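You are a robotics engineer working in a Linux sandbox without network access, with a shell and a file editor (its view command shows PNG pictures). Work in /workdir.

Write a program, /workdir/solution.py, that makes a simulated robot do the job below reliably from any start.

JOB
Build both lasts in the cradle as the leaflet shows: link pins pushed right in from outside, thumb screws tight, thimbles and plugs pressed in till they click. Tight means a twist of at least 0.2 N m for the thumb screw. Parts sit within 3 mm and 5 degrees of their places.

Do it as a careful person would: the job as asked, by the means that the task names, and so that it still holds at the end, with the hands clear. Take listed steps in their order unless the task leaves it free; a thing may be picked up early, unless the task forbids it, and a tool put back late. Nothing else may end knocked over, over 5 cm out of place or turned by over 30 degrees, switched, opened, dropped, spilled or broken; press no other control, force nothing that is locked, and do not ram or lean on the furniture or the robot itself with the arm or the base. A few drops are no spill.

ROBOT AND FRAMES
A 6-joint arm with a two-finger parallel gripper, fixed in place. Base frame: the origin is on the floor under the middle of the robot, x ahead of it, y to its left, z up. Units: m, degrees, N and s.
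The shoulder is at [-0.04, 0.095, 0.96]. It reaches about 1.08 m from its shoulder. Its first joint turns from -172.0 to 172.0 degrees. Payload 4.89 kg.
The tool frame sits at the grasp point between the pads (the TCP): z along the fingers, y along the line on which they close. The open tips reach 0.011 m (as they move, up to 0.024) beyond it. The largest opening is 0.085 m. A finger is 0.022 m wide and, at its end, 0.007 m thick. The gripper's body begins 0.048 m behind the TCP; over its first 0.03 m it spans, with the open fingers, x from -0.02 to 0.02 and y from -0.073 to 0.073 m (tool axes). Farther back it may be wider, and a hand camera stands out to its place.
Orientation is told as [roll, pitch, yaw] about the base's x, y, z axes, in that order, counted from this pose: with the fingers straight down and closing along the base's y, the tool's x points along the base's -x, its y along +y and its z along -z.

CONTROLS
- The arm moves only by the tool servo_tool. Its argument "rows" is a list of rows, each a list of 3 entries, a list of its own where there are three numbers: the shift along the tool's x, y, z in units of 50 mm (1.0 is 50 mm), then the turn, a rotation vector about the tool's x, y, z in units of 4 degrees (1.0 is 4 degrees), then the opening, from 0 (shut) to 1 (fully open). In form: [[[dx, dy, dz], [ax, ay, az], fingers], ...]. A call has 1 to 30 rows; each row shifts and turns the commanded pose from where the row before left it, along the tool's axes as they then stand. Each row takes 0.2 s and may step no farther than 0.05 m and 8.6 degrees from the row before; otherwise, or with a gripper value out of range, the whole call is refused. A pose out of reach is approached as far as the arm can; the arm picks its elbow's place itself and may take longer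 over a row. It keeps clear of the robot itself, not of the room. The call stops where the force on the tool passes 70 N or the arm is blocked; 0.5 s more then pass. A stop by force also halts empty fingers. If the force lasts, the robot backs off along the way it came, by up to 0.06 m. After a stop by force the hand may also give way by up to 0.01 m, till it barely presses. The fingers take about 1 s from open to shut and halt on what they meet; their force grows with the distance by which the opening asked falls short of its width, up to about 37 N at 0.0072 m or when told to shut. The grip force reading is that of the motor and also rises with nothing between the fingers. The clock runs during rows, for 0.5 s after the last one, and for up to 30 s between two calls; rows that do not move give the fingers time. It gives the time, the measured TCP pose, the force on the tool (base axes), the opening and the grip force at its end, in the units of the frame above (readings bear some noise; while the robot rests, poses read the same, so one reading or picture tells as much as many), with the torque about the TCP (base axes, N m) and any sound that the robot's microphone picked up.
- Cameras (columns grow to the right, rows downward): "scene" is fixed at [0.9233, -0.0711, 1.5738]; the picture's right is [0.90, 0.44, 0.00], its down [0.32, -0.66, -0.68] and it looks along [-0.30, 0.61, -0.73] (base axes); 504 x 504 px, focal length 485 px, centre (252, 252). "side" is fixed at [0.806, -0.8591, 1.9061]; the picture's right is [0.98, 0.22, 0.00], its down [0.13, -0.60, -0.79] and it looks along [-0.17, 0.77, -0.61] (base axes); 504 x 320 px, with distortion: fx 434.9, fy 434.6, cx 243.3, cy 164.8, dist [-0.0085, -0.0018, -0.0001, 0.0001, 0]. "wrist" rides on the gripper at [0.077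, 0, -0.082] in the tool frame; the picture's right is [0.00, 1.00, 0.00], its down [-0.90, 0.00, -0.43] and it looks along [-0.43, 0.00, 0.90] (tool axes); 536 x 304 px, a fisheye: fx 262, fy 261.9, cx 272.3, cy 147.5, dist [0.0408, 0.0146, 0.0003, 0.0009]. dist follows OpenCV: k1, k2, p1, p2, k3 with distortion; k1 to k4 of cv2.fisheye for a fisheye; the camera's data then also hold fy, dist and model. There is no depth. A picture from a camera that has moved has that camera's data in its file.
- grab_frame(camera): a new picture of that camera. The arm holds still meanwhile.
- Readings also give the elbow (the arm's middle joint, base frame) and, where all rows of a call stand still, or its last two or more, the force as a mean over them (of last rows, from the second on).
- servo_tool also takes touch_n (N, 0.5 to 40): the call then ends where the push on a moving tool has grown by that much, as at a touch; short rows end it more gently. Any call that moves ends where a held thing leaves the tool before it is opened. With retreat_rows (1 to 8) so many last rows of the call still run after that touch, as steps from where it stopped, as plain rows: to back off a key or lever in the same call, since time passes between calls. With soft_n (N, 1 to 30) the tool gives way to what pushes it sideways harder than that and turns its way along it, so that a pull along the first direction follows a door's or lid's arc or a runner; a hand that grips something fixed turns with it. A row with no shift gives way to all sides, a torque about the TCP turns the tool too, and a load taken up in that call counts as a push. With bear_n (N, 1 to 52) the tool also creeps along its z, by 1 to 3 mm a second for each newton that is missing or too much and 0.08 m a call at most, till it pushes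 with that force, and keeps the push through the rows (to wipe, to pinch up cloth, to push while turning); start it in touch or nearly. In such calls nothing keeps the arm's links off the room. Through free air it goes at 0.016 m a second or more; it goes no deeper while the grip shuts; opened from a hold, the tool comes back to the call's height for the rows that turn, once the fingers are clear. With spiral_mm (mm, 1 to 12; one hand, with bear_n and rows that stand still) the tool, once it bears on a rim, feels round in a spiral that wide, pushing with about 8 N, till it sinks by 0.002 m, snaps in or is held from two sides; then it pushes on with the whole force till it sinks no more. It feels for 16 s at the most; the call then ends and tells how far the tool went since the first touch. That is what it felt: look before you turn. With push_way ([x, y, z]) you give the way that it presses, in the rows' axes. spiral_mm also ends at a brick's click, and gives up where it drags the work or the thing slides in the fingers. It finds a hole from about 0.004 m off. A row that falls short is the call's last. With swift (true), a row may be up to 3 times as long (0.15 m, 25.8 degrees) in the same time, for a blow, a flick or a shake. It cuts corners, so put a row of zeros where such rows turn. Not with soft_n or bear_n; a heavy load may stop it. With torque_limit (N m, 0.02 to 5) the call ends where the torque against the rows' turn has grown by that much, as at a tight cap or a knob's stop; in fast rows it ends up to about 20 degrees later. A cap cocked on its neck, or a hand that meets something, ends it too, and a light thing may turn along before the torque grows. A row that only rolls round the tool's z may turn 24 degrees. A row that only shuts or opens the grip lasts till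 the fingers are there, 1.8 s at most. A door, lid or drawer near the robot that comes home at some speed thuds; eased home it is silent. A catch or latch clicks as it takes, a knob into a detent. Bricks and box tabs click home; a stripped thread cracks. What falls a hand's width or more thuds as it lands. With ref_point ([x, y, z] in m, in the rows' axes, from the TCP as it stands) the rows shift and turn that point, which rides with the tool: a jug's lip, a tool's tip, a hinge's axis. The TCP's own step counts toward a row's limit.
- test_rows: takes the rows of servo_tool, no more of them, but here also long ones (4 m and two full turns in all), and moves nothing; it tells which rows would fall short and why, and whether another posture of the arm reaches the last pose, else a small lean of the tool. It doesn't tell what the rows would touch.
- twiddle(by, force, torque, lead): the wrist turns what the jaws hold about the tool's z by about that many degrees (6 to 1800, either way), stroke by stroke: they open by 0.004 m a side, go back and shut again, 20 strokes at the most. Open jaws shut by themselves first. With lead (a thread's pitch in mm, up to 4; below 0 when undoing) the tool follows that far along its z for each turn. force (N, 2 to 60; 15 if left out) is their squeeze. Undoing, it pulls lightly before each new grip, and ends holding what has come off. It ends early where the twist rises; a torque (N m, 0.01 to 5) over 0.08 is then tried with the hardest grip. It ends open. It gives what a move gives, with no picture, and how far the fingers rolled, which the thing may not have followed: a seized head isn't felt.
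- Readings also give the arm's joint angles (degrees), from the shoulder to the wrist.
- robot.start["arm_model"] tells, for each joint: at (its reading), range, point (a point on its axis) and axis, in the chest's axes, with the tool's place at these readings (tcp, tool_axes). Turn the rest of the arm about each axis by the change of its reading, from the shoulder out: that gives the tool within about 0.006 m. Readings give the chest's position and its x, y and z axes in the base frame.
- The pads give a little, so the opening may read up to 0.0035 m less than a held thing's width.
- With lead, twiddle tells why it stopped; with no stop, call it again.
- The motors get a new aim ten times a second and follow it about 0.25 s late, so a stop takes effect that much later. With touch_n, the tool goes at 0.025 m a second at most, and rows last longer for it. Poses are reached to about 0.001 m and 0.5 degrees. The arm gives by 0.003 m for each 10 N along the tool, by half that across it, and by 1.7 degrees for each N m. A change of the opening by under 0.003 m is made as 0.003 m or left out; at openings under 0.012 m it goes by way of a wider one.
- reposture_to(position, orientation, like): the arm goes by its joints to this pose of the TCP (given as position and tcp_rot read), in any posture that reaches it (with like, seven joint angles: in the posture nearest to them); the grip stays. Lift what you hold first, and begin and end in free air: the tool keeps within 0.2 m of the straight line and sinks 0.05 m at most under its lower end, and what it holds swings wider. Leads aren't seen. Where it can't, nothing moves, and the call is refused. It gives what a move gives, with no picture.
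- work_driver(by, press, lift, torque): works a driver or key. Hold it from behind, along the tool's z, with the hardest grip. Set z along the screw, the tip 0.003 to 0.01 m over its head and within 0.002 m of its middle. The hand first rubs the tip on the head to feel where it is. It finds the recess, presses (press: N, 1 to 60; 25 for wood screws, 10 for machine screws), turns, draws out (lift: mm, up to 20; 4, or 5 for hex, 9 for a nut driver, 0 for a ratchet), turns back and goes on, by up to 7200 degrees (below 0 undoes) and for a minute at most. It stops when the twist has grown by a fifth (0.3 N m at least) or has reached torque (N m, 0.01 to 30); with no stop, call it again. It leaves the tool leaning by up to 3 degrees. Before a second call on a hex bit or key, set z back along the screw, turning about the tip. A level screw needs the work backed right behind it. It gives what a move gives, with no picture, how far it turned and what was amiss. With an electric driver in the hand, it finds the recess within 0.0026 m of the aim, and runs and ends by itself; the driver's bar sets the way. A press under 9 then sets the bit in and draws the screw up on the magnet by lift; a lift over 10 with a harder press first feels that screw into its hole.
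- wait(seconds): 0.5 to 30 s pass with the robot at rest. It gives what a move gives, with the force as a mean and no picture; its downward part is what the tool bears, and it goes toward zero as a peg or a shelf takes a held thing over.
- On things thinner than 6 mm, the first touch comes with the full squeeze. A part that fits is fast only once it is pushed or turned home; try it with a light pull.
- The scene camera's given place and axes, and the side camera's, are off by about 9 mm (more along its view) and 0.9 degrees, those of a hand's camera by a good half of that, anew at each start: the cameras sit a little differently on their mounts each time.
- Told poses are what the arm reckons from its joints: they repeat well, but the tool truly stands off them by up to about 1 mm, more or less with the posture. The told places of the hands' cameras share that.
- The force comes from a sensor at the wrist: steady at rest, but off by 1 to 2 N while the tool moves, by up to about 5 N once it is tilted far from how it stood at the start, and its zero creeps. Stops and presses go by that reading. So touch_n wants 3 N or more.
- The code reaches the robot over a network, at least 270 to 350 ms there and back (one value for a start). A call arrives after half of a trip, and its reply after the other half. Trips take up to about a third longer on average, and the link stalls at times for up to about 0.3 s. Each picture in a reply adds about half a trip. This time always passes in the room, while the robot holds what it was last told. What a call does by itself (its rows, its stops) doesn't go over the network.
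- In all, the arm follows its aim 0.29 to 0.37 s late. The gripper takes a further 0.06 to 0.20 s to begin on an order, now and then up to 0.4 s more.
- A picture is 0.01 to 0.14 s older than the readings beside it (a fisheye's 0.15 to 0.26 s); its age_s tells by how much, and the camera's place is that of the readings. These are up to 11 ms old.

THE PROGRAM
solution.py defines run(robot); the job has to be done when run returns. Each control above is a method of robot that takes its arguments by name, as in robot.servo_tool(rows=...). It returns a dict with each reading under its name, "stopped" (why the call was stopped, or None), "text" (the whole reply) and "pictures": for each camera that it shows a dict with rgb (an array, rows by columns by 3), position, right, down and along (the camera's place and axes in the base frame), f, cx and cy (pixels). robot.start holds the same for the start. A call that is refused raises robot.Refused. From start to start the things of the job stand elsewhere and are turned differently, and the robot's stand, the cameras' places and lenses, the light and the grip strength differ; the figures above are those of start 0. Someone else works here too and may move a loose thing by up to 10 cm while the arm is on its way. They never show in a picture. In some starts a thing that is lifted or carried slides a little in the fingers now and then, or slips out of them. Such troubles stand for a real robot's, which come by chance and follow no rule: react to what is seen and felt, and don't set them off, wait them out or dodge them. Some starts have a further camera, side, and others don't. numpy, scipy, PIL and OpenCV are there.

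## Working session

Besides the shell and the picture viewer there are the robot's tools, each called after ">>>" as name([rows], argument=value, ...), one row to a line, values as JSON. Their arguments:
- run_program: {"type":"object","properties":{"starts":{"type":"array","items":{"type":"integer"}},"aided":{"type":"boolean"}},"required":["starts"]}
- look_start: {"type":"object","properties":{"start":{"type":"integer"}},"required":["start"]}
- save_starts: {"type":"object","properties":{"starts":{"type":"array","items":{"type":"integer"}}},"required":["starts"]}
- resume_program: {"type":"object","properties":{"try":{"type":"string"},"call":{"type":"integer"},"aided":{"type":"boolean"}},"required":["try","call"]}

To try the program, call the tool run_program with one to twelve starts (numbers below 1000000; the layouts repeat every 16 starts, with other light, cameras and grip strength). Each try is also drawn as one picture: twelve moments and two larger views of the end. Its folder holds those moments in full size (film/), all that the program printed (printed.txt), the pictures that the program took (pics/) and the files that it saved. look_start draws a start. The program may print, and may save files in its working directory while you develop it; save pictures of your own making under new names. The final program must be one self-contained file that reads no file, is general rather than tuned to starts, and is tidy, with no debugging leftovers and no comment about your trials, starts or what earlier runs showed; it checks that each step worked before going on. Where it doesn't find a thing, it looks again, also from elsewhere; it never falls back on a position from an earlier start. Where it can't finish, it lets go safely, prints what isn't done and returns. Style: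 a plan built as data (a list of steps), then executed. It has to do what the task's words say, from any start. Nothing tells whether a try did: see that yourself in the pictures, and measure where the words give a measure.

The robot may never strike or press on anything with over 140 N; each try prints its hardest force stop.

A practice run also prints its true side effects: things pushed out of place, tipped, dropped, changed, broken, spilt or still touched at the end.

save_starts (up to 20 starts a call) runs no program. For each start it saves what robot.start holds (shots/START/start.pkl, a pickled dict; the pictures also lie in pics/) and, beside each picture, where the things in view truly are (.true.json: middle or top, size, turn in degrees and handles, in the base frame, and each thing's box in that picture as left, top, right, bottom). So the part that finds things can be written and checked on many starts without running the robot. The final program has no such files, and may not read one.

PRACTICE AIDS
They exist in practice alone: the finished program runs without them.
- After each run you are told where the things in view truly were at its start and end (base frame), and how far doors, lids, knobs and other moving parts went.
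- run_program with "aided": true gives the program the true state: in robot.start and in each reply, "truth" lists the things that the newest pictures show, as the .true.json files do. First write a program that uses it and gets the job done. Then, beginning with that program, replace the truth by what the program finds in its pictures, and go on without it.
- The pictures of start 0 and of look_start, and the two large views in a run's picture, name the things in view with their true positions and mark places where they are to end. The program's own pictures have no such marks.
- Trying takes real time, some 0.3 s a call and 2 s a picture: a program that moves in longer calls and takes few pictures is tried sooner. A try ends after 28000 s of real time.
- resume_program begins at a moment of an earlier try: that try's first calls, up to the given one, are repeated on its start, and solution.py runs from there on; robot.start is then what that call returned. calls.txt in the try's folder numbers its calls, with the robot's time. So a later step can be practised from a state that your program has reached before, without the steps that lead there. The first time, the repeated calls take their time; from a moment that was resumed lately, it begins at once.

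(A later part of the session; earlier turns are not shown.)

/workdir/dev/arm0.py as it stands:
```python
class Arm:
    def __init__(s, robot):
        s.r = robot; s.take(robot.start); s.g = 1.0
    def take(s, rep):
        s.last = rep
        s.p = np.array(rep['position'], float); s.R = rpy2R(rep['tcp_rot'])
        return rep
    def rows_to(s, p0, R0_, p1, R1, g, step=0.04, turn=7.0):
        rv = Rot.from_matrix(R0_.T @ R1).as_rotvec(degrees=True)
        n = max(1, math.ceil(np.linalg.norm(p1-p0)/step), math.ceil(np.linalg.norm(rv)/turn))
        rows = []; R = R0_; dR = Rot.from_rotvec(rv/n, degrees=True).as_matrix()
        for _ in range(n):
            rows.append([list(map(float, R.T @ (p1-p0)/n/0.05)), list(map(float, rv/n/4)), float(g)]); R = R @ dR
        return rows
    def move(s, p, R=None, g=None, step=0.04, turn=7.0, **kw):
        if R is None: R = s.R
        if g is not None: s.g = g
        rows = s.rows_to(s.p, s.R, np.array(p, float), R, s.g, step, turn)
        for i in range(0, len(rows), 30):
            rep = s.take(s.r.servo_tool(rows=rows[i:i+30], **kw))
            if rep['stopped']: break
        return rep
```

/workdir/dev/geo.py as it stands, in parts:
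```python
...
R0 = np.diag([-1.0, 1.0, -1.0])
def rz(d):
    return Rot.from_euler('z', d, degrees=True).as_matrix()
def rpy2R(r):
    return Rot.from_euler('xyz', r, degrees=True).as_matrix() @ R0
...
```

>>> run_program(starts=[0], aided=true)

```text
start 0: the program ran to its end; ended at 26 s after 21 calls; force stops 0; side effects: none; picture: runs/002_start0/film.png
truly, at the start (base frame, m): left forepart middle [0.4, 0.735, 0.768], turned 54.0 degrees; heel part middle [0.326, 0.596, 0.787], turned -124.0 degrees; cone block middle [0.487, 0.946, 0.763], turned 17.0 degrees; link plate middle [0.229, 0.708, 0.772], turned 46.0 degrees; link pin middle [0.155, 0.77, 0.774], turned -44.0 degrees; link pin middle [0.188, 0.738, 0.774], turned -44.0 degrees; right forepart middle [0.72, 0.463, 0.768], turned 48.0 degrees; heel part middle [0.393, 0.495, 0.787], turned -26.0 degrees; cone block middle [0.913, 0.476, 0.763], turned 29.0 degrees; link plate middle [0.807, 0.213, 0.772], turned 55.0 degrees; link pin middle [0.724, 0.263, 0.774], turned -35.0 degrees; link pin middle [0.761, 0.237, 0.774], turned -35.0 degrees; thumb screw middle [0.214, 0.827, 0.774], turned -44.0 degrees; steel thimble middle [0.247, 0.795, 0.764], turned -44.0 degrees; size plug middle [0.28, 0.763, 0.763], turned -44.0 degrees; thumb screw middle [0.774, 0.329, 0.774], turned -35.0 degrees
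truly, at the end (base frame, m): left forepart middle [0.4, 0.735, 0.768], turned 54.0 degrees; heel part middle [0.326, 0.596, 0.787], turned -124.0 degrees; cone block middle [0.487, 0.946, 0.763], turned 17.0 degrees; link plate middle [0.229, 0.708, 0.772], turned 46.0 degrees; link pin middle [0.155, 0.77, 0.774], turned -44.0 degrees; link pin middle [0.188, 0.738, 0.774], turned -44.0 degrees; right forepart middle [0.72, 0.463, 0.768], turned 48.0 degrees; heel part middle [0.393, 0.495, 0.787], turned -26.0 degrees; cone block middle [0.913, 0.476, 0.763], turned 29.0 degrees; link plate middle [0.807, 0.213, 0.772], turned 55.0 degrees; link pin middle [0.724, 0.263, 0.774], turned -35.0 degrees; link pin middle [0.761, 0.237, 0.774], turned -35.0 degrees; thumb screw middle [0.214, 0.827, 0.774], turned -44.0 degrees; thumb screw middle [0.774, 0.329, 0.774], turned -35.0 degrees; steel thimble middle [0.812, 0.301, 0.764], turned -35.0 degrees; size plug middle [0.849, 0.275, 0.763], turned -35.0 degrees
time_s: 3.1
position: [0.6251, 0.7842, 1.0194]
tcp_rot: [0.0, -35.2, 53.6]
force: [0.7, -0.4, -1.3]
moment: [0.1, -0.01, 0.06]
opening: 0.0853
grip_force: 0.0
joint angles: [45.0, 54.3, 0.0, 42.7, 131.9, 85.1, -7.0]
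elbow: [0.2988, 0.249, 1.208]
joints allow a turn about the tool's z of: [180.0, -160.0]
chest position: [-0.0, 0.0001, 0.96]
chest axes: [[1.0, 0.0, 0.0], [0.0, 1.0, 0.0], [0.0, 0.0, 1.0]]
dict_keys(['stopped', 'text', 'time_s', 'position', 'tcp_rot', 'force', 'moment', 'opening', 'grip_force', 'joint angles', 'elbow', "joints allow a turn about the tool's z of", 'chest position', 'chest axes', 'truth', 'pictures']) []
[0.6669 0.8408 0.9814] [-2.000e-02 -3.558e+01  5.360e+01] [0.6656, 0.8396, 0.9809] [-0.1, -36.1, 53.6] None [45.7, 77.5, 0.0, 2.8, 116.2, 85.4, -6.4] 4.9
[0.7273 0.7963 0.9814] [-2.000e-02 -3.558e+01  5.360e+01] [0.666, 0.8398, 0.9815] [-0.1, -36.3, 53.6] None [45.7, 77.5, 0.0, 2.7, 116.3, 85.4, -6.4] 6.7
[0.7876 0.7517 0.9814] [-2.000e-02 -3.558e+01  5.360e+01] [0.7176, 0.7997, 0.9808] [0.0, -36.3, 53.6] None [41.5, 76.6, 0.0, 4.8, 117.0, 82.9, -9.8] 8.8
[0.848  0.7072 0.9814] [-2.000e-02 -3.558e+01  5.360e+01] [0.741, 0.7802, 0.9808] [0.0, -36.3, 53.6] None [39.5, 77.8, 0.0, 2.2, 115.5, 81.8, -11.4] 10.8
[0.9083 0.6627 0.9814] [-2.000e-02 -3.558e+01  5.360e+01] [0.7573, 0.766, 0.9806] [0.0, -36.3, 53.6] None [38.1, 78.1, 0.0, 1.5, 114.9, 80.9, -12.6] 12.7
[0.8723 0.6137 0.8721] [-2.000e-02 -3.558e+01  5.360e+01] [0.8727, 0.6136, 0.8718] [0.2, -35.9, 53.5] None [25.7, 72.1, 0.0, 29.2, 133.8, 73.9, -23.2] 15.6
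[0.812  0.6583 0.8721] [-2.000e-02 -3.558e+01  5.360e+01] [0.8122, 0.6583, 0.8721] [-0.2, -35.3, 53.7] None [30.3, 67.4, 0.0, 38.6, 139.1, 76.9, -19.4] 18.7
[0.7516 0.7028 0.8721] [-2.000e-02 -3.558e+01  5.360e+01] [0.7528, 0.7019, 0.8713] [-0.2, -35.3, 53.7] None [35.0, 64.7, 0.0, 44.5, 143.2, 79.6, -15.4] 20.9
[0.6913 0.7473 0.8721] [-2.000e-02 -3.558e+01  5.360e+01] [0.6908, 0.7476, 0.8721] [0.0, -36.0, 53.5] None [40.0, 63.0, 0.0, 48.3, 146.6, 82.1, -11.0] 23.0
[0.6309 0.7919 0.8721] [-2.000e-02 -3.558e+01  5.360e+01] [0.6309, 0.792, 0.8726] [0.0, -35.5, 53.6] None [45.1, 62.8, 0.0, 48.5, 146.6, 85.1, -6.9] 25.0
taken
```

```bash
cd /workdir; ls runs/002_start0 runs/002_start0/*/ | head -60; cat runs/002_start0/calls.txt | head -8 | cut -c1-300; python3 -c "
import pickle, numpy as np
from PIL import Image
import glob
p=pickle.load(open(glob.glob('runs/002_start0/**/leaf.pkl',recursive=True)[0],'rb'))
W=Image.new('RGB',(1608,912*2))
for k,i in enumerate((4,6)):
    W.paste(Image.fromarray(p[i]['rgb'][::-1,::-1]).resize((1608,912),Image.BICUBIC),(0,912*k))
W.save('/tmp/a.png')
"
```

```text
runs/002_start0:
calls.txt
film
film.png
leaf.pkl
pics
printed.txt
solution.py

runs/002_start0/film/:
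00_0s.png
01_0s.png
02_5s.png
03_5s.png
04_11s.png
05_11s.png
06_16s.png
07_16s.png
08_21s.png
09_21s.png
10_26s.png
11_26s.png

runs/002_start0/pics/:
000_scene.json
000_scene.png
000_side.json
000_side.png
000_wrist.json
000_wrist.png
003_wrist.json
003_wrist.png
006_wrist.json
006_wrist.png
008_wrist.json
008_wrist.png
011_wrist.json
011_wrist.png
013_wrist.json
013_wrist.png
015_wrist.json
015_wrist.png
018_wrist.json
018_wrist.png
020_wrist.json
020_wrist.png
023_wrist.json
023_wrist.png
025_wrist.json
025_wrist.png
1 3.1 s servo_tool
2 4.9 s servo_tool
3 5.2 s grab_frame
4 6.7 s servo_tool
5 7.2 s grab_frame
6 8.8 s servo_tool
7 9.2 s grab_frame
8 10.8 s servo_tool
```

View /tmp/a.png

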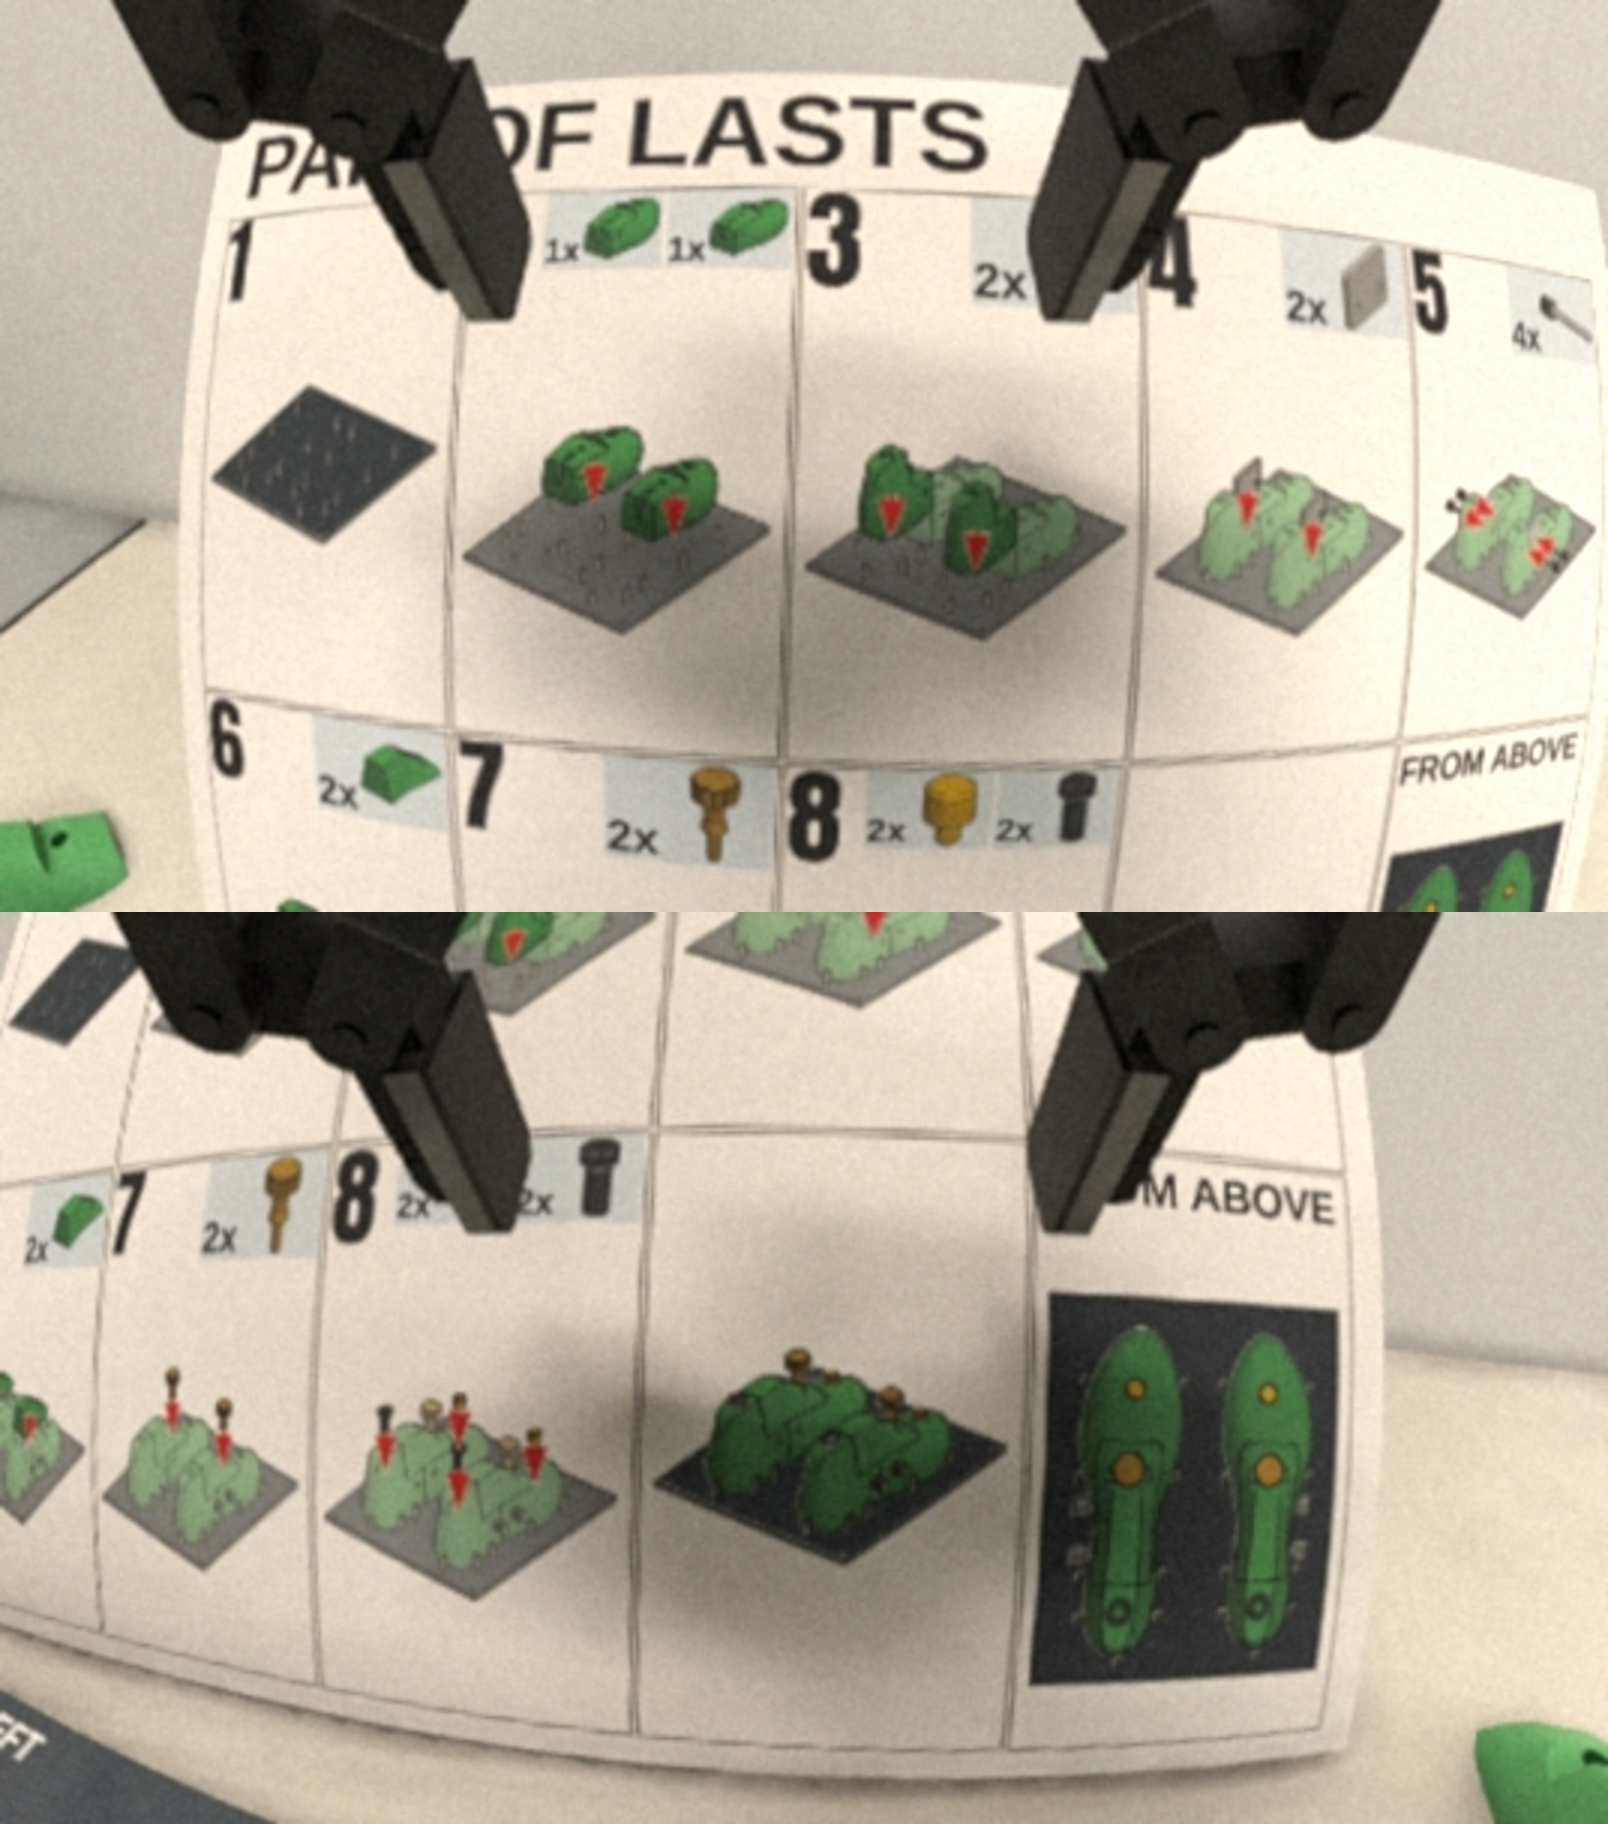

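>>> look_start(start=0)

```text
time_s: 0.0
position: [0.3258, 0.473, 1.0347]
tcp_rot: [0.1, 0.0, -0.1]
force: [0.0, 0.0, 0.0]
moment: [0.0, 0.0, 0.0]
opening: 0.0853
grip_force: 0.1
joint angles: [46.3, 6.5, 0.0, 99.2, 105.7, 89.9, 46.4]
elbow: [0.0881, 0.0399, 1.3821]
chest position: [-0.0, 0.0001, 0.96]
chest axes: [[1.0, 0.0, 0.0], [0.0, 1.0, 0.0], [0.0, 0.0, 1.0]]
pictures: runs/003_start0/pics/000_scene.png, runs/003_start0/pics/000_wrist.png, runs/003_start0/pics/000_side.png
```

View /workdir/runs/002_start0/film.png

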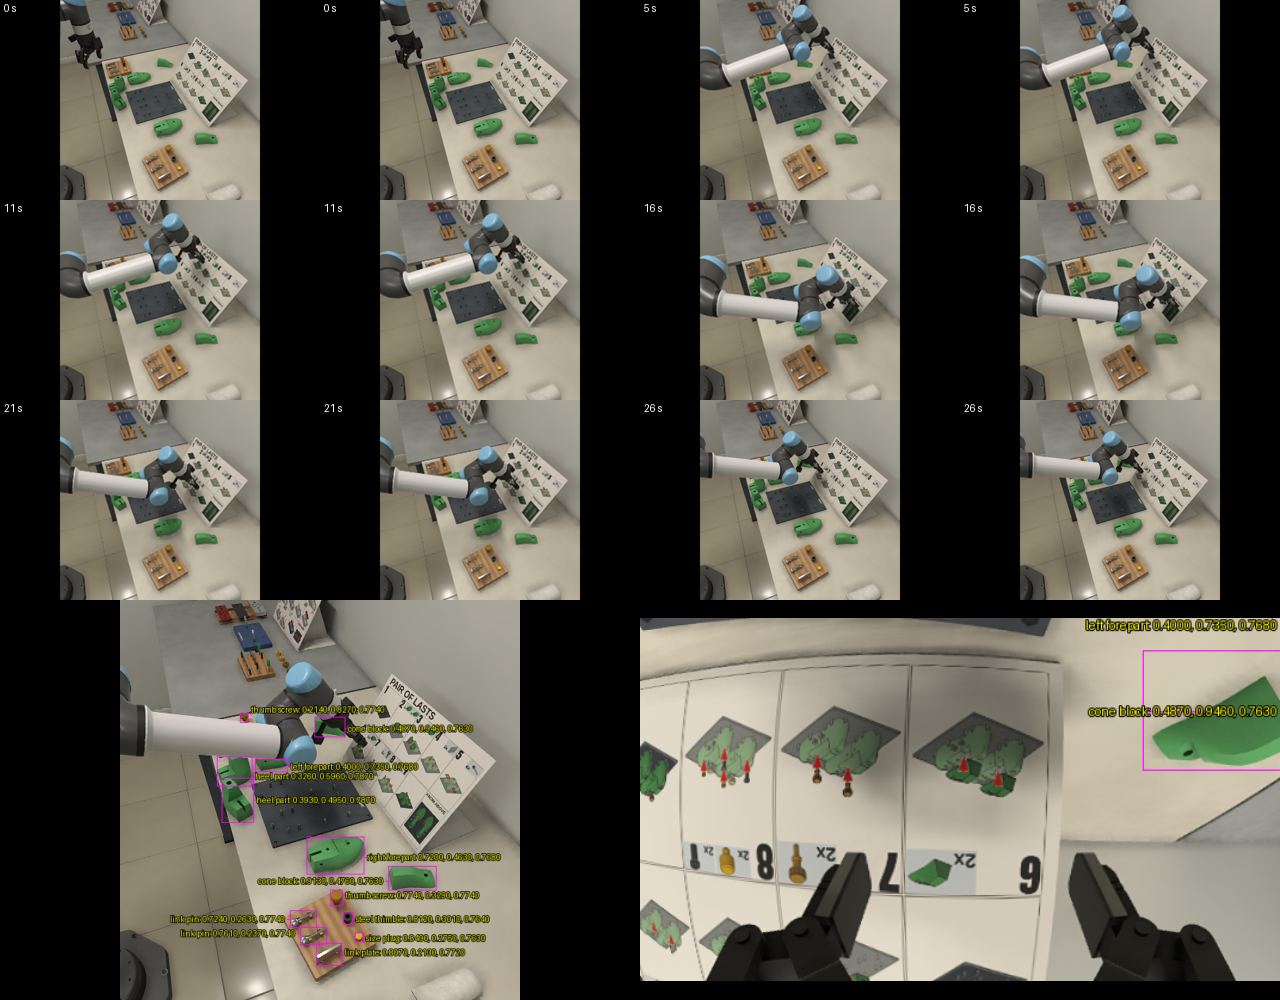

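```bash
cd /workdir; cat > dev/tr.py <<'EOF'
import json, glob, numpy as np
def truth(i, root='shots'):
    out=[]
    for f in sorted(glob.glob(f'/workdir/{root}/{i}/pics/*.true.json')):
        for t in json.load(open(f))['things']:
            if not any(o['name']==t['name'] and np.linalg.norm(np.subtract(o['centre'],t['centre']))<0.005 for o in out): out.append(t)
    return out
EOF
python3 -c "
import sys; sys.path.insert(0,'dev')
from tr import *
ab={'left forepart':'LF','right forepart':'RF','heel part':'H','cone block':'C','link plate':'Pl','thumb screw':'S'}
for i in range(16):
    T=truth(i); s=''
    for n in ab:
        for t in T:
            if t['name']==n:
                x,y=t['centre'][0]-0.06,t['centre'][1]; s+=f\"{ab[n]} r{np.hypot(x,y):.2f} a{np.degrees(np.arctan2(y,x)):.0f} y{t['yaw']:.0f}|\"
    print(i,len(T),s)
"
cat > dev/ex2.py <<'EOF'
def run(robot):
    import pickle
    a = Arm(robot)
    CAM = np.array([0.077,0,-0.082]); AL = np.array([-0.4278,0,0.9038])
    pics = []
    def look(tag, tgt, dist, yaw, pitch=0.0, roll=0.0):
        R = rz(yaw) @ rpy2R([roll, pitch, 0])
        c = np.array(tgt) - R @ AL*dist
        p = c - R @ CAM
        if np.linalg.norm(p-a.p) > 0.1 or Rot.from_matrix(a.R.T@R).magnitude() > 0.5:
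            z = max(a.p[2], p[2], 0.9)
            a.move([a.p[0], a.p[1], z]); rep = a.move([p[0], p[1], z], R)
        rep = a.move(p, R)
        rep = a.take(robot.wait(seconds=0.5))
        f = robot.grab_frame(camera='wrist'); d = f['pictures']['wrist']
        d['tag'] = tag; d['tcp'] = rep['position']; d['tcp_rot'] = rep['tcp_rot']; d['q'] = rep['joint angles']; d['truth'] = f.get('truth')
        print(tag, np.round(p,4), rep['position'], rep['tcp_rot'], rep['stopped'], rep['joint angles'], rep['time_s'])
        pics.append(d)
    C = [0.56,0.607,0.746]
    for yaw in (0,45,90,135,170,90,0,-45,-90):
        look('cradle', C, 0.27, yaw)
    for yaw in (-45,45,135):
        for off in ((0,0),(0.07,0.07),(-0.07,-0.07)):
            look('cradle', np.add(C,[off[0],off[1],0]), 0.19, yaw, 15)
    for tag, tgt, y0, dist in (('RF',[0.72,0.463,0.775],48,0.17),('tray',[0.785,0.268,0.775],55,0.18),('heel',[0.393,0.495,0.80],64,0.18),('LF',[0.4,0.735,0.775],54,0.17),('cone',[0.913,0.476,0.765],29,0.16)):
        for dy, pitch in ((-135,0),(-90,0),(-90,-25),(-45,0),(0,0),(0,25),(0,-25),(45,0),(90,0),(90,-25),(135,0)):
            if tag == 'cone' and abs(dy) > 90: continue
            look(tag, tgt, dist + (0.04 if pitch < 0 else 0), y0+dy, pitch)
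        a.move([a.p[0],a.p[1],0.95]); a.move(a.p, rz(50)@R0)
    pickle.dump(pics, open('survey.pkl','wb'))
EOF
cd dev; cat geo.py arm0.py ex2.py > ../solution.py
```

```text
0 16 LF r0.81 a65 y54|RF r0.81 a35 y48|H r0.65 a66 y-124|H r0.60 a56 y-26|C r1.04 a66 y17|C r0.98 a29 y29|Pl r0.73 a77 y46|Pl r0.78 a16 y55|S r0.84 a79 y-44|S r0.79 a25 y-35|
1 16 LF r0.81 a68 y54|RF r0.74 a37 y53|H r0.65 a75 y48|H r0.57 a34 y30|C r0.89 a77 y69|C r0.83 a29 y55|Pl r0.68 a83 y43|Pl r0.68 a14 y56|S r0.80 a85 y-47|S r0.68 a24 y-34|
2 16 LF r0.85 a57 y58|RF r0.80 a28 y38|H r0.68 a61 y43|H r0.56 a53 y157|C r0.96 a63 y45|C r0.92 a21 y56|Pl r0.67 a73 y43|Pl r0.77 a9 y43|S r0.78 a76 y-47|S r0.79 a17 y-47|
3 16 LF r0.86 a64 y51|RF r0.79 a34 y46|H r0.71 a64 y33|H r0.63 a32 y154|C r0.90 a70 y52|C r0.97 a31 y32|Pl r0.73 a78 y41|Pl r0.72 a14 y65|S r0.85 a80 y-49|S r0.70 a24 y-25|
4 16 LF r0.85 a67 y43|RF r0.79 a39 y36|H r0.72 a71 y54|H r0.54 a53 y-52|C r0.92 a75 y49|C r0.88 a30 y72|Pl r0.73 a80 y40|Pl r0.65 a18 y25|S r0.85 a81 y-50|S r0.72 a26 y-65|
5 16 LF r0.89 a67 y41|RF r0.82 a38 y51|H r0.73 a74 y69|H r0.56 a41 y150|C r0.92 a75 y19|C r0.83 a28 y57|Pl r0.75 a84 y38|Pl r0.65 a23 y51|S r0.87 a85 y-52|S r0.68 a33 y-39|
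6 16 LF r0.72 a77 y36|RF r0.73 a42 y45|H r0.58 a82 y135|H r0.53 a38 y42|C r0.90 a70 y52|C r0.72 a33 y37|Pl r0.71 a88 y49|Pl r0.55 a19 y37|S r0.83 a90 y-41|S r0.60 a30 y-53|
7 16 LF r0.85 a63 y38|RF r0.83 a35 y51|H r0.63 a68 y-119|H r0.52 a53 y120|C r0.91 a71 y31|C r0.89 a28 y35|Pl r0.72 a76 y67|Pl r0.66 a20 y53|S r0.81 a82 y-23|S r0.69 a30 y-37|
8 16 LF r0.81 a61 y47|RF r0.79 a32 y49|H r0.66 a63 y39|H r0.62 a26 y73|C r0.90 a68 y18|C r0.92 a27 y37|Pl r0.71 a72 y59|Pl r0.73 a11 y41|S r0.81 a77 y-31|S r0.76 a20 y-49|
9 16 LF r0.80 a61 y42|RF r0.78 a31 y47|H r0.60 a67 y27|H r0.64 a29 y-136|C r0.86 a70 y34|C r0.81 a21 y72|Pl r0.65 a74 y53|Pl r0.66 a7 y47|S r0.76 a78 y-37|S r0.67 a18 y-43|
10 16 LF r0.83 a60 y49|RF r0.85 a34 y44|H r0.68 a63 y48|H r0.64 a29 y-133|C r0.90 a70 y78|C r0.92 a27 y43|Pl r0.69 a72 y57|Pl r0.70 a11 y34|S r0.79 a77 y-33|S r0.74 a20 y-56|
11 16 LF r0.88 a63 y49|RF r0.85 a36 y48|H r0.62 a59 y-32|H r0.67 a32 y34|C r1.05 a66 y72|C r0.87 a24 y42|Pl r0.69 a66 y45|Pl r0.71 a16 y47|S r0.79 a70 y-45|S r0.74 a25 y-43|
12 16 LF r0.52 a60 y-41|RF r0.78 a35 y53|H r0.71 a65 y42|H r0.54 a33 y41|C r0.89 a74 y42|C r0.80 a26 y83|Pl r0.72 a79 y48|Pl r0.69 a10 y55|S r0.83 a82 y-42|S r0.69 a20 y-35|
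13 16 LF r0.81 a58 y45|RF r0.84 a28 y50|H r0.65 a63 y43|H r0.56 a38 y-49|C r0.88 a65 y57|C r0.88 a19 y22|Pl r0.69 a73 y40|Pl r0.74 a7 y32|S r0.81 a76 y-50|S r0.77 a15 y-58|
14 16 LF r0.86 a71 y50|RF r0.76 a42 y39|H r0.67 a78 y49|H r0.51 a60 y137|C r0.90 a79 y19|C r0.78 a34 y46|Pl r0.76 a89 y40|Pl r0.60 a21 y38|S r0.88 a89 y-50|S r0.66 a31 y-52|
15 16 LF r0.89 a67 y39|RF r0.76 a37 y43|H r0.59 a64 y-61|H r0.56 a46 y-30|C r0.90 a75 y51|C r0.84 a28 y9|Pl r0.73 a80 y52|Pl r0.68 a17 y54|S r0.84 a84 y-38|S r0.69 a27 y-36|
```

>>> run_program(starts=[0], aided=true)

```text
start 0: the program ran to its end; ended at 512 s after 337 calls; force stops 0; side effects: none; picture: runs/004_start0/film.png
truly, at the start (base frame, m): left forepart middle [0.4, 0.735, 0.768], turned 54.0 degrees; heel part middle [0.326, 0.596, 0.787], turned -124.0 degrees; cone block middle [0.487, 0.946, 0.763], turned 17.0 degrees; link plate middle [0.229, 0.708, 0.772], turned 46.0 degrees; link pin middle [0.155, 0.77, 0.774], turned -44.0 degrees; link pin middle [0.188, 0.738, 0.774], turned -44.0 degrees; right forepart middle [0.72, 0.463, 0.768], turned 48.0 degrees; heel part middle [0.393, 0.495, 0.787], turned -26.0 degrees; cone block middle [0.913, 0.476, 0.763], turned 29.0 degrees; link plate middle [0.807, 0.213, 0.772], turned 55.0 degrees; link pin middle [0.724, 0.263, 0.774], turned -35.0 degrees; link pin middle [0.761, 0.237, 0.774], turned -35.0 degrees; thumb screw middle [0.214, 0.827, 0.774], turned -44.0 degrees; steel thimble middle [0.247, 0.795, 0.764], turned -44.0 degrees; size plug middle [0.28, 0.763, 0.763], turned -44.0 degrees; thumb screw middle [0.774, 0.329, 0.774], turned -35.0 degrees
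truly, at the end (base frame, m): left forepart middle [0.485, 0.781, 0.768], turned 50.0 degrees; heel part middle [0.326, 0.596, 0.787], turned -124.0 degrees; cone block middle [0.487, 0.946, 0.763], turned 17.0 degrees; link plate middle [0.229, 0.708, 0.772], turned 46.0 degrees; link pin middle [0.155, 0.77, 0.774], turned -44.0 degrees; link pin middle [0.188, 0.738, 0.774], turned -44.0 degrees; right forepart middle [0.72, 0.463, 0.768], turned 48.0 degrees; heel part middle [0.393, 0.495, 0.787], turned -26.0 degrees; cone block middle [0.913, 0.476, 0.763], turned 29.0 degrees; link plate middle [0.807, 0.213, 0.772], turned 55.0 degrees; link pin middle [0.724, 0.263, 0.774], turned -35.0 degrees; link pin middle [0.761, 0.237, 0.774], turned -35.0 degrees; thumb screw middle [0.214, 0.827, 0.774], turned -44.0 degrees; steel thimble middle [0.247, 0.795, 0.764], turned -44.0 degrees; size plug middle [0.28, 0.763, 0.763], turned -44.0 degrees; thumb screw middle [0.774, 0.329, 0.774], turned -35.0 degrees
9.7, -156.2] 359.0
LF [0.4007 0.7308 0.8466] [0.4006, 0.7308, 0.8473] [0.0, 0.0, -81.0] None [55.4, 50.7, 0.0, 60.2, 110.9, 90.0, 136.4] 375.9
LF [0.4035 0.7325 0.8466] [0.4031, 0.7326, 0.8464] [0.1, 0.0, -36.2] None [55.4, 51.1, 0.0, 59.7, 110.8, 90.0, 91.6] 383.4
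LF [0.3537 0.7686 0.8673] [0.3547, 0.7682, 0.8671] [0.0, -25.0, -35.9] None [66.6, 58.5, 0.0, 44.1, 96.8, 114.4, 103.8] 388.3
LF [0.4042 0.7357 0.8466] [0.404, 0.7357, 0.8465] [-0.3, 0.0, 9.4] None [55.5, 51.7, 0.0, 58.3, 109.8, 90.2, 46.1] 396.8
LF [0.4025 0.7385 0.8466] [0.4029, 0.7382, 0.8468] [0.0, 0.0, 53.7] None [55.6, 51.8, 0.0, 58.1, 110.0, 90.0, 1.9] 404.4
LF [0.4201 0.7626 0.8381] [0.4148, 0.7554, 0.8398] [-0.1, 18.3, 54.2] None [55.5, 78.4, 0.0, 3.4, 63.6, 89.6, 1.2] 408.4
LF [0.3664 0.6887 0.8673] [0.366, 0.6886, 0.8677] [0.4, -25.2, 53.8] None [56.0, 36.5, 0.0, 94.5, 156.2, 90.5, 2.0] 415.8
LF [0.3993 0.7392 0.8466] [0.3992, 0.739, 0.8458] [-0.1, 0.1, 99.4] None [55.9, 51.8, 0.0, 58.2, 110.0, 90.2, -43.5] 423.5
LF [0.3965 0.7375 0.8466] [0.3972, 0.7374, 0.8474] [-0.3, -0.1, 144.1] None [55.9, 51.2, 0.0, 59.3, 110.8, 89.9, -88.2] 431.1
LF [0.4463 0.7014 0.8673] [0.4462, 0.7015, 0.8677] [0.0, -24.8, 144.1] None [44.2, 48.7, 0.0, 63.0, 107.1, 65.6, -100.9] 435.1
LF [0.3958 0.7343 0.8466] [0.3961, 0.7345, 0.8475] [0.0, 0.2, -171.1] None [55.9, 50.9, 0.0, 59.9, 110.9, 90.2, -133.0] 442.7
cone [0.9171 0.4685 0.8276] [0.7868, 0.5312, 0.9353] [0.6, 0.0, -33.8] None [27.5, 74.1, 0.0, 1.1, 75.7, 89.7, 61.4] 457.7
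cone [0.889  0.5193 0.8509] [0.7972, 0.5278, 0.9271] [0.5, -3.3, -36.9] None [27.9, 74.5, 0.0, 2.0, 78.3, 92.8, 64.7] 463.6
cone [0.9212 0.4736 0.8276] [0.8065, 0.5211, 0.9201] [0.9, -2.9, -35.2] None [27.0, 75.5, 0.0, 1.1, 78.7, 92.1, 62.2] 469.6
cone [0.9205 0.4801 0.8276] [0.8156, 0.5146, 0.9142] [1.1, -3.0, -28.6] None [26.3, 75.9, 0.0, 1.1, 79.7, 91.8, 54.9] 475.5
cone [0.9429 0.4926 0.8181] [0.8169, 0.5126, 0.9122] [1.2, -2.7, -27.0] None [26.1, 74.7, 0.0, 4.0, 81.3, 91.5, 53.0] 481.3
cone [0.8697 0.452  0.8509] [0.8704, 0.4519, 0.8508] [-0.1, -25.2, 28.9] None [19.8, 58.6, 0.0, 54.4, 138.0, 86.2, -8.2] 489.1
cone [0.9154 0.4842 0.8276] [0.8936, 0.469, 0.8978] [-2.6, -11.2, 55.3] None [20.2, 77.0, 0.0, 4.0, 91.7, 85.7, -34.4] 496.0
cone [0.9089 0.4835 0.8276] [0.8921, 0.469, 0.8948] [-3.3, -10.5, 62.0] None [20.2, 78.5, 0.0, 1.1, 89.7, 85.6, -41.1] 501.9
cone [0.937  0.4327 0.8509] [0.8983, 0.4592, 0.893] [-1.9, -13.5, 74.4] None [18.1, 78.7, 0.0, 1.1, 89.0, 79.8, -55.3] 508.4
```

```bash
cd /workdir; cp runs/004_start0/survey.pkl dev/survey0.pkl; cat > dev/view.py <<'EOF'
import numpy as np, cv2
from PIL import Image
def sheet(ims, cols, path='/tmp/a.png', labels=None):
    h=max(i.shape[0] for i in ims); w=max(i.shape[1] for i in ims)
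    rows=(len(ims)+cols-1)//cols
    W=np.zeros((h*rows,w*cols,3),np.uint8)
    for k,i in enumerate(ims):
        if i.ndim==2: i=np.dstack([i]*3)
        i=np.ascontiguousarray(np.clip(i,0,255).astype(np.uint8))
        if labels is not None: cv2.putText(i,str(labels[k]),(3,14),0,0.5,(255,0,255),1)
        W[(k//cols)*h:(k//cols)*h+i.shape[0],(k%cols)*w:(k%cols)*w+i.shape[1]]=i
    Image.fromarray(W).save(path)
def zoom(im,s,box=None):
    if box is not None: im=im[box[1]:box[3],box[0]:box[2]]
    return cv2.resize(im,None,fx=s,fy=s,interpolation=cv2.INTER_CUBIC)
EOF
cd dev; python3 -c "
import pickle
from view import *
P=pickle.load(open('survey0.pkl','rb'))
for i,p in enumerate(P):
    if i in (0,18,29,40,51,62): print(i,p['tag'])
sheet([zoom(P[1]['rgb'],3),zoom(P[14]['rgb'],3)],1)
"; head -30 ../runs/004_start0/printed.txt | cut -c1-170
```

```text
0 cradle
18 RF
29 tray
40 heel
51 LF
62 cone
cradle [0.5215 0.607  0.908 ] [0.522, 0.6075, 0.9084] [0.1, 0.0, -0.1] None [42.6, 41.3, 0.0, 67.8, 109.2, 89.9, 42.7] 6.8
cradle [0.5328 0.5798 0.908 ] [0.533, 0.5793, 0.9086] [0.0, -0.1, 44.8] None [40.5, 39.3, 0.0, 71.5, 110.8, 90.0, -4.4] 13.9
cradle [0.56   0.5685 0.908 ] [0.5604, 0.5688, 0.9074] [0.1, 0.2, 89.9] None [38.5, 40.8, 0.0, 68.9, 109.5, 90.0, -51.5] 20.9
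cradle [0.5872 0.5798 0.908 ] [0.5868, 0.5797, 0.9083] [-0.1, 0.1, 135.2] None [37.9, 44.2, 0.0, 62.7, 107.1, 90.1, -97.2] 28.2
cradle [0.5979 0.6003 0.908 ] [0.5978, 0.6002, 0.9083] [-0.1, -0.1, 170.1] None [38.5, 47.7, 0.0, 56.4, 104.1, 89.8, -131.6] 34.9
cradle [0.56   0.5685 0.908 ] [0.5593, 0.5683, 0.9078] [0.0, 0.1, 89.8] None [38.5, 40.5, 0.0, 69.4, 109.8, 90.0, -51.3] 43.1
cradle [0.5215 0.607  0.908 ] [0.5218, 0.607, 0.9075] [0.1, 0.2, -0.2] None [42.6, 41.4, 0.0, 67.8, 109.2, 89.8, 42.8] 51.6
cradle [0.5328 0.6342 0.908 ] [0.5331, 0.6344, 0.908] [0.1, -0.2, -44.9] None [43.6, 45.4, 0.0, 60.6, 106.2, 90.2, 88.5] 58.6
cradle [0.56   0.6455 0.908 ] [0.5605, 0.6457, 0.9081] [0.0, 0.1, -90.0] None [42.8, 49.5, 0.0, 53.2, 102.7, 89.9, 132.7] 65.7
cradle [0.5735 0.5935 0.8338] [0.5741, 0.5932, 0.8335] [-0.1, 15.1, -45.0] None [34.6, 48.5, 0.0, 67.0, 112.6, 75.2, 79.2] 73.1
cradle [0.6435 0.6635 0.8338] [0.6433, 0.6632, 0.8346] [0.3, 14.9, -44.9] None [35.9, 64.8, 0.0, 35.3, 97.9, 75.3, 80.5] 76.9
cradle [0.5035 0.5235 0.8338] [0.5036, 0.5237, 0.8337] [-0.1, 15.0, -45.1] None [33.2, 36.5, 0.0, 89.2, 122.4, 75.3, 77.8] 83.9
cradle [0.5735 0.6205 0.8338] [0.5737, 0.6203, 0.8331] [-0.2, 14.9, 45.0] None [41.1, 61.7, 0.0, 38.4, 85.3, 91.2, -3.7] 92.4
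cradle [0.6435 0.6905 0.8338] [0.6059, 0.6526, 0.8338] [-0.2, 14.8, 45.0] None [41.3, 79.5, 0.0, 2.4, 67.1, 91.1, -3.5] 95.9
cradle [0.5035 0.5505 0.8338] [0.5032, 0.5504, 0.8338] [0.3, 15.1, 45.1] None [40.6, 45.8, 0.0, 68.8, 99.5, 90.9, -4.4] 102.9
cradle [0.5465 0.6205 0.8338] [0.5466, 0.6209, 0.8336] [0.0, 14.9, 134.8] None [46.7, 50.9, 0.0, 63.2, 113.6, 104.9, -88.1] 111.6
cradle [0.6165 0.6905 0.8338] [0.6166, 0.6901, 0.8333] [0.0, 14.9, 134.8] None [46.5, 68.8, 0.0, 27.9, 96.3, 104.9, -88.3] 115.3
cradle [0.4765 0.5505 0.8338] [0.4765, 0.55, 0.8334] [0.3, 15.2, 135.0] None [47.0, 38.9, 0.0, 85.6, 123.7, 105.2, -87.8] 122.4
RF [0.7202 0.4587 0.8466] [0.607, 0.5018, 0.9002] [5.4, 6.7, -150.7] None [34.1, 37.0, 0.0, 78.8, 122.1, 96.0, -175.2] 130.8
RF [0.7232 0.4601 0.8466] [0.6072, 0.5027, 0.8994] [5.4, 6.7, -150.7] None [34.1, 37.1, 0.0, 78.7, 122.1, 96.0, -175.1] 136.6
RF [0.6775 0.5013 0.8673] [0.6069, 0.5059, 0.9002] [6.4, 6.2, -150.1] None [34.7, 37.7, 0.0, 77.5, 120.8, 96.9, -175.2] 142.4
RF [0.7243 0.4632 0.8466] [0.6066, 0.5064, 0.8997] [6.4, 6.2, -150.1] None [34.7, 37.7, 0.0, 77.5, 120.8, 96.9, -175.2] 148.3
RF [0.7229 0.4662 0.8466] [0.7229, 0.4661, 0.8465] [-0.3, 0.0, 47.8] None [25.7, 51.3, 0.0, 59.2, 110.6, 90.2, -22.1] 159.1
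RF [0.7429 0.4884 0.8381] [0.7379, 0.4824, 0.8401] [0.0, 19.2, 48.0] None [28.1, 79.3, 0.0, 1.7, 62.9, 96.4, -18.9] 163.1
RF [0.6817 0.4205 0.8673] [0.6816, 0.4207, 0.8675] [-0.2, -25.0, 48.1] None [20.1, 35.8, 0.0, 95.0, 153.2, 78.8, -25.7] 170.2
RF [0.7198 0.4673 0.8466] [0.7204, 0.4662, 0.8468] [0.2, 0.3, 93.0] None [25.8, 51.2, 0.0, 59.2, 110.1, 90.2, -67.2] 177.8
RF [0.7168 0.4659 0.8466] [0.7167, 0.4665, 0.8468] [0.0, -0.1, 138.0] None [25.8, 50.6, 0.0, 60.5, 111.1, 89.9, -112.2] 185.4
RF [0.7625 0.4247 0.8673] [0.7622, 0.424, 0.8678] [0.1, -24.9, 138.0] None [15.6, 58.6, 0.0, 41.7, 86.2, 69.2, -125.1] 189.6
RF [0.7157 0.4628 0.8466] [0.7156, 0.4633, 0.8465] [0.0, -0.1, -176.9] None [25.6, 50.3, 0.0, 61.1, 111.2, 90.0, -157.5] 198.2
tray [0.785  0.268  0.8557] [0.7851, 0.2678, 0.8558] [0.1, -0.2, -80.0] None [10.3, 45.5, 0.0, 68.6, 114.2, 90.2, 90.4] 216.1
```

View /tmp/a.png

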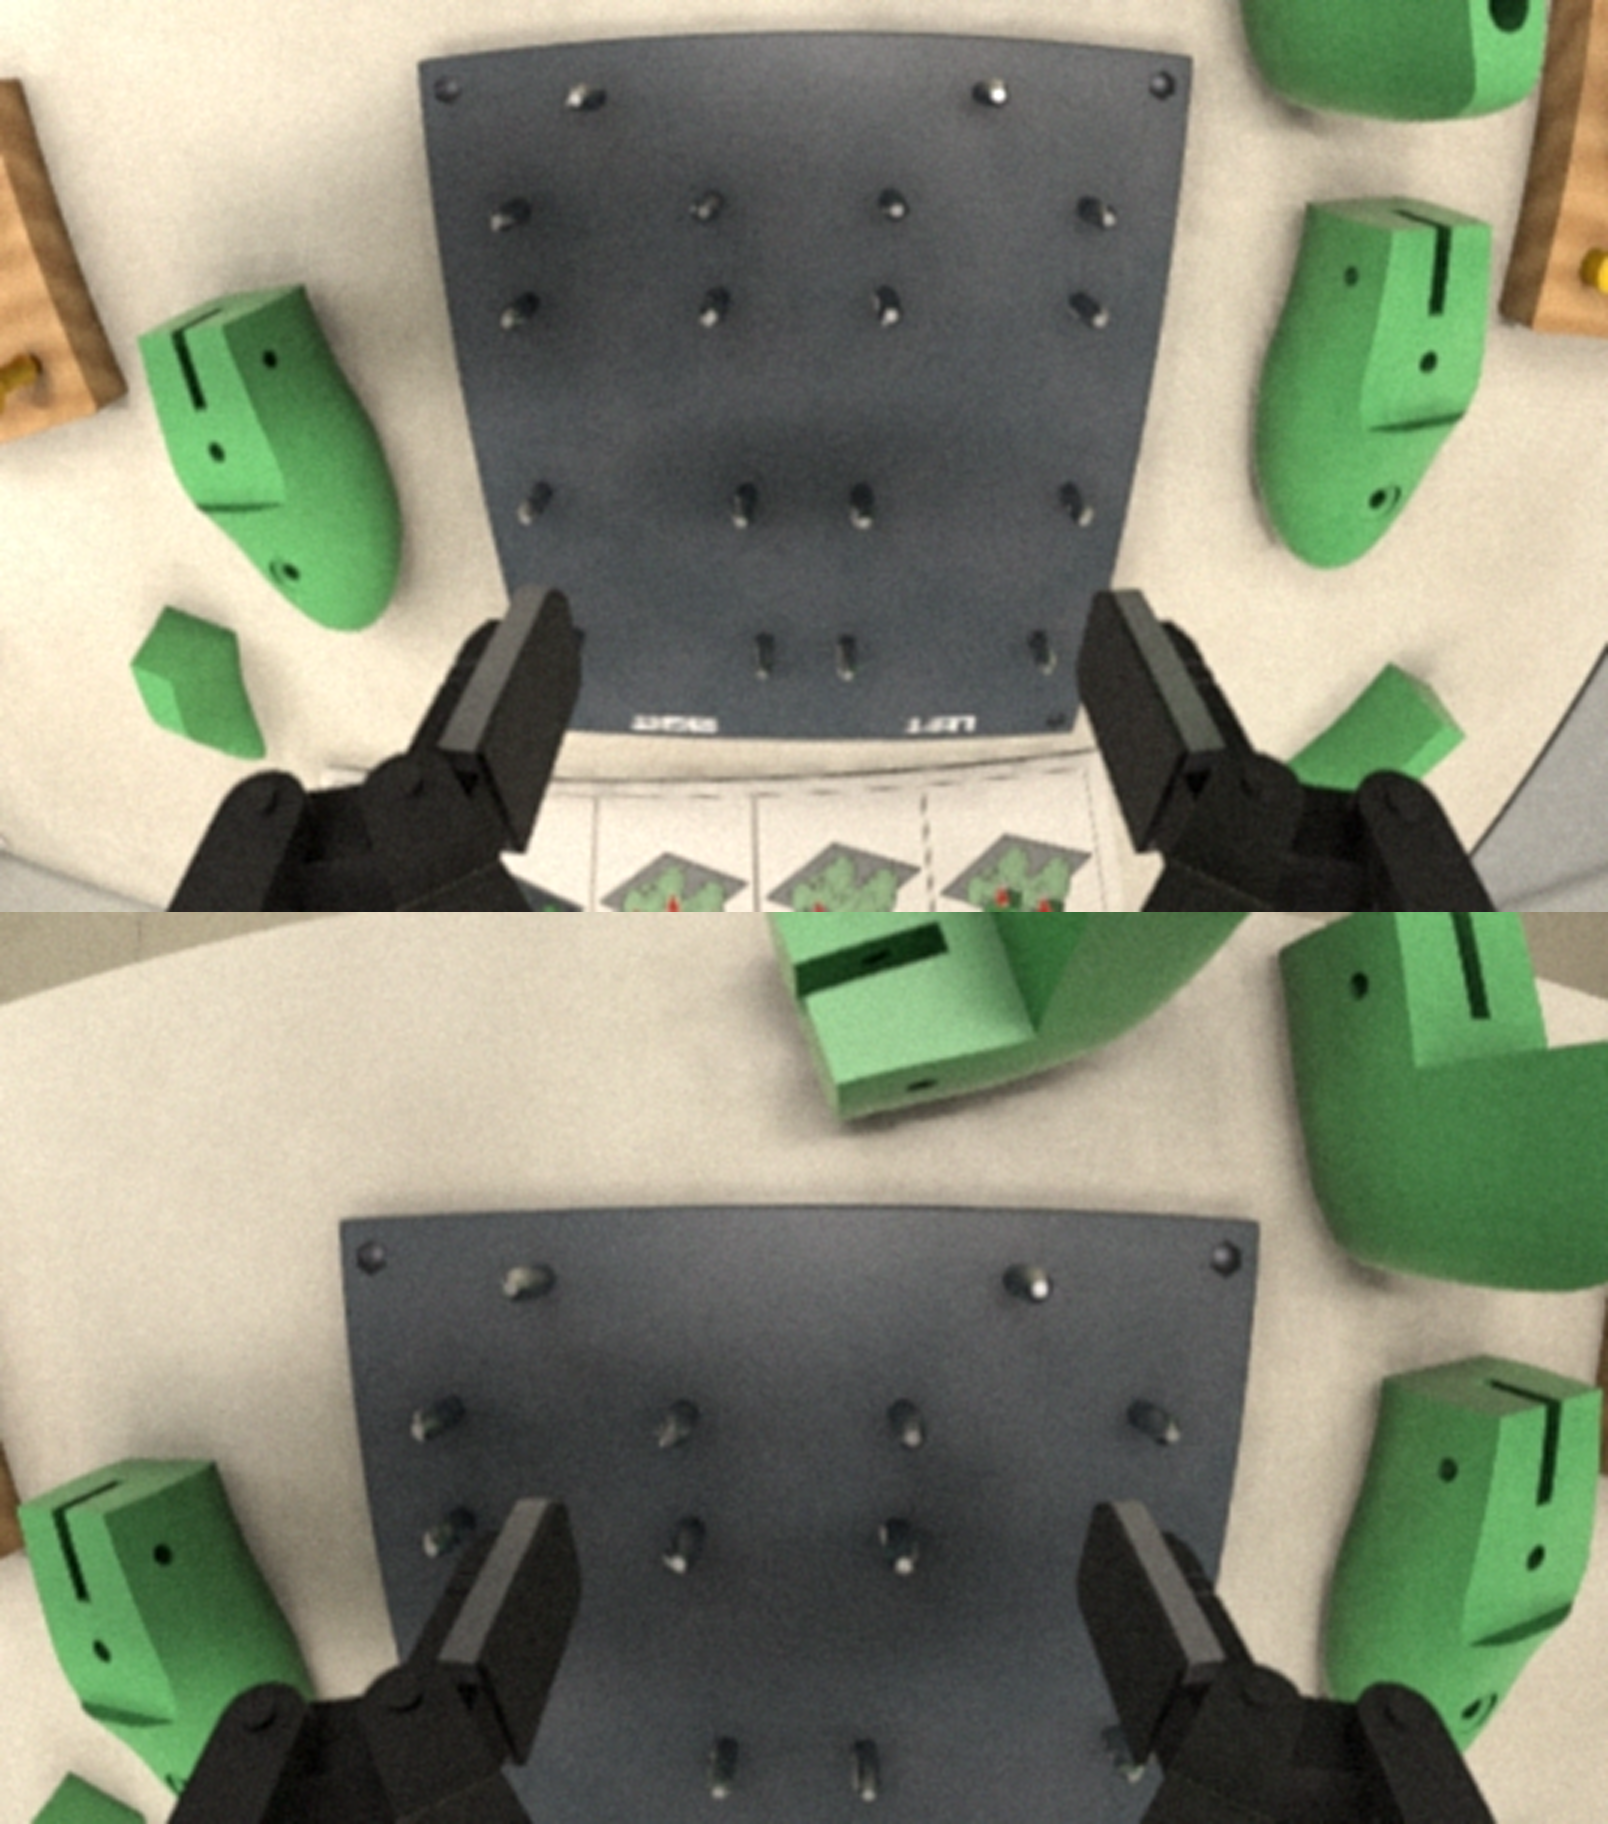

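```bash
cd /workdir/dev; python3 -c "
import pickle
from view import *
P=pickle.load(open('survey0.pkl','rb'))
ids=[22,24,26,27,28,25]
sheet([zoom(P[i]['rgb'],2.5,(120,20,430,270)) for i in ids],2,'/tmp/a.png',ids)
ids=[29,30,31,33,35,38]
sheet([zoom(P[i]['rgb'],2.5,(120,20,430,270)) for i in ids],2,'/tmp/b.png',ids)
"
```

```text
(no output)
```

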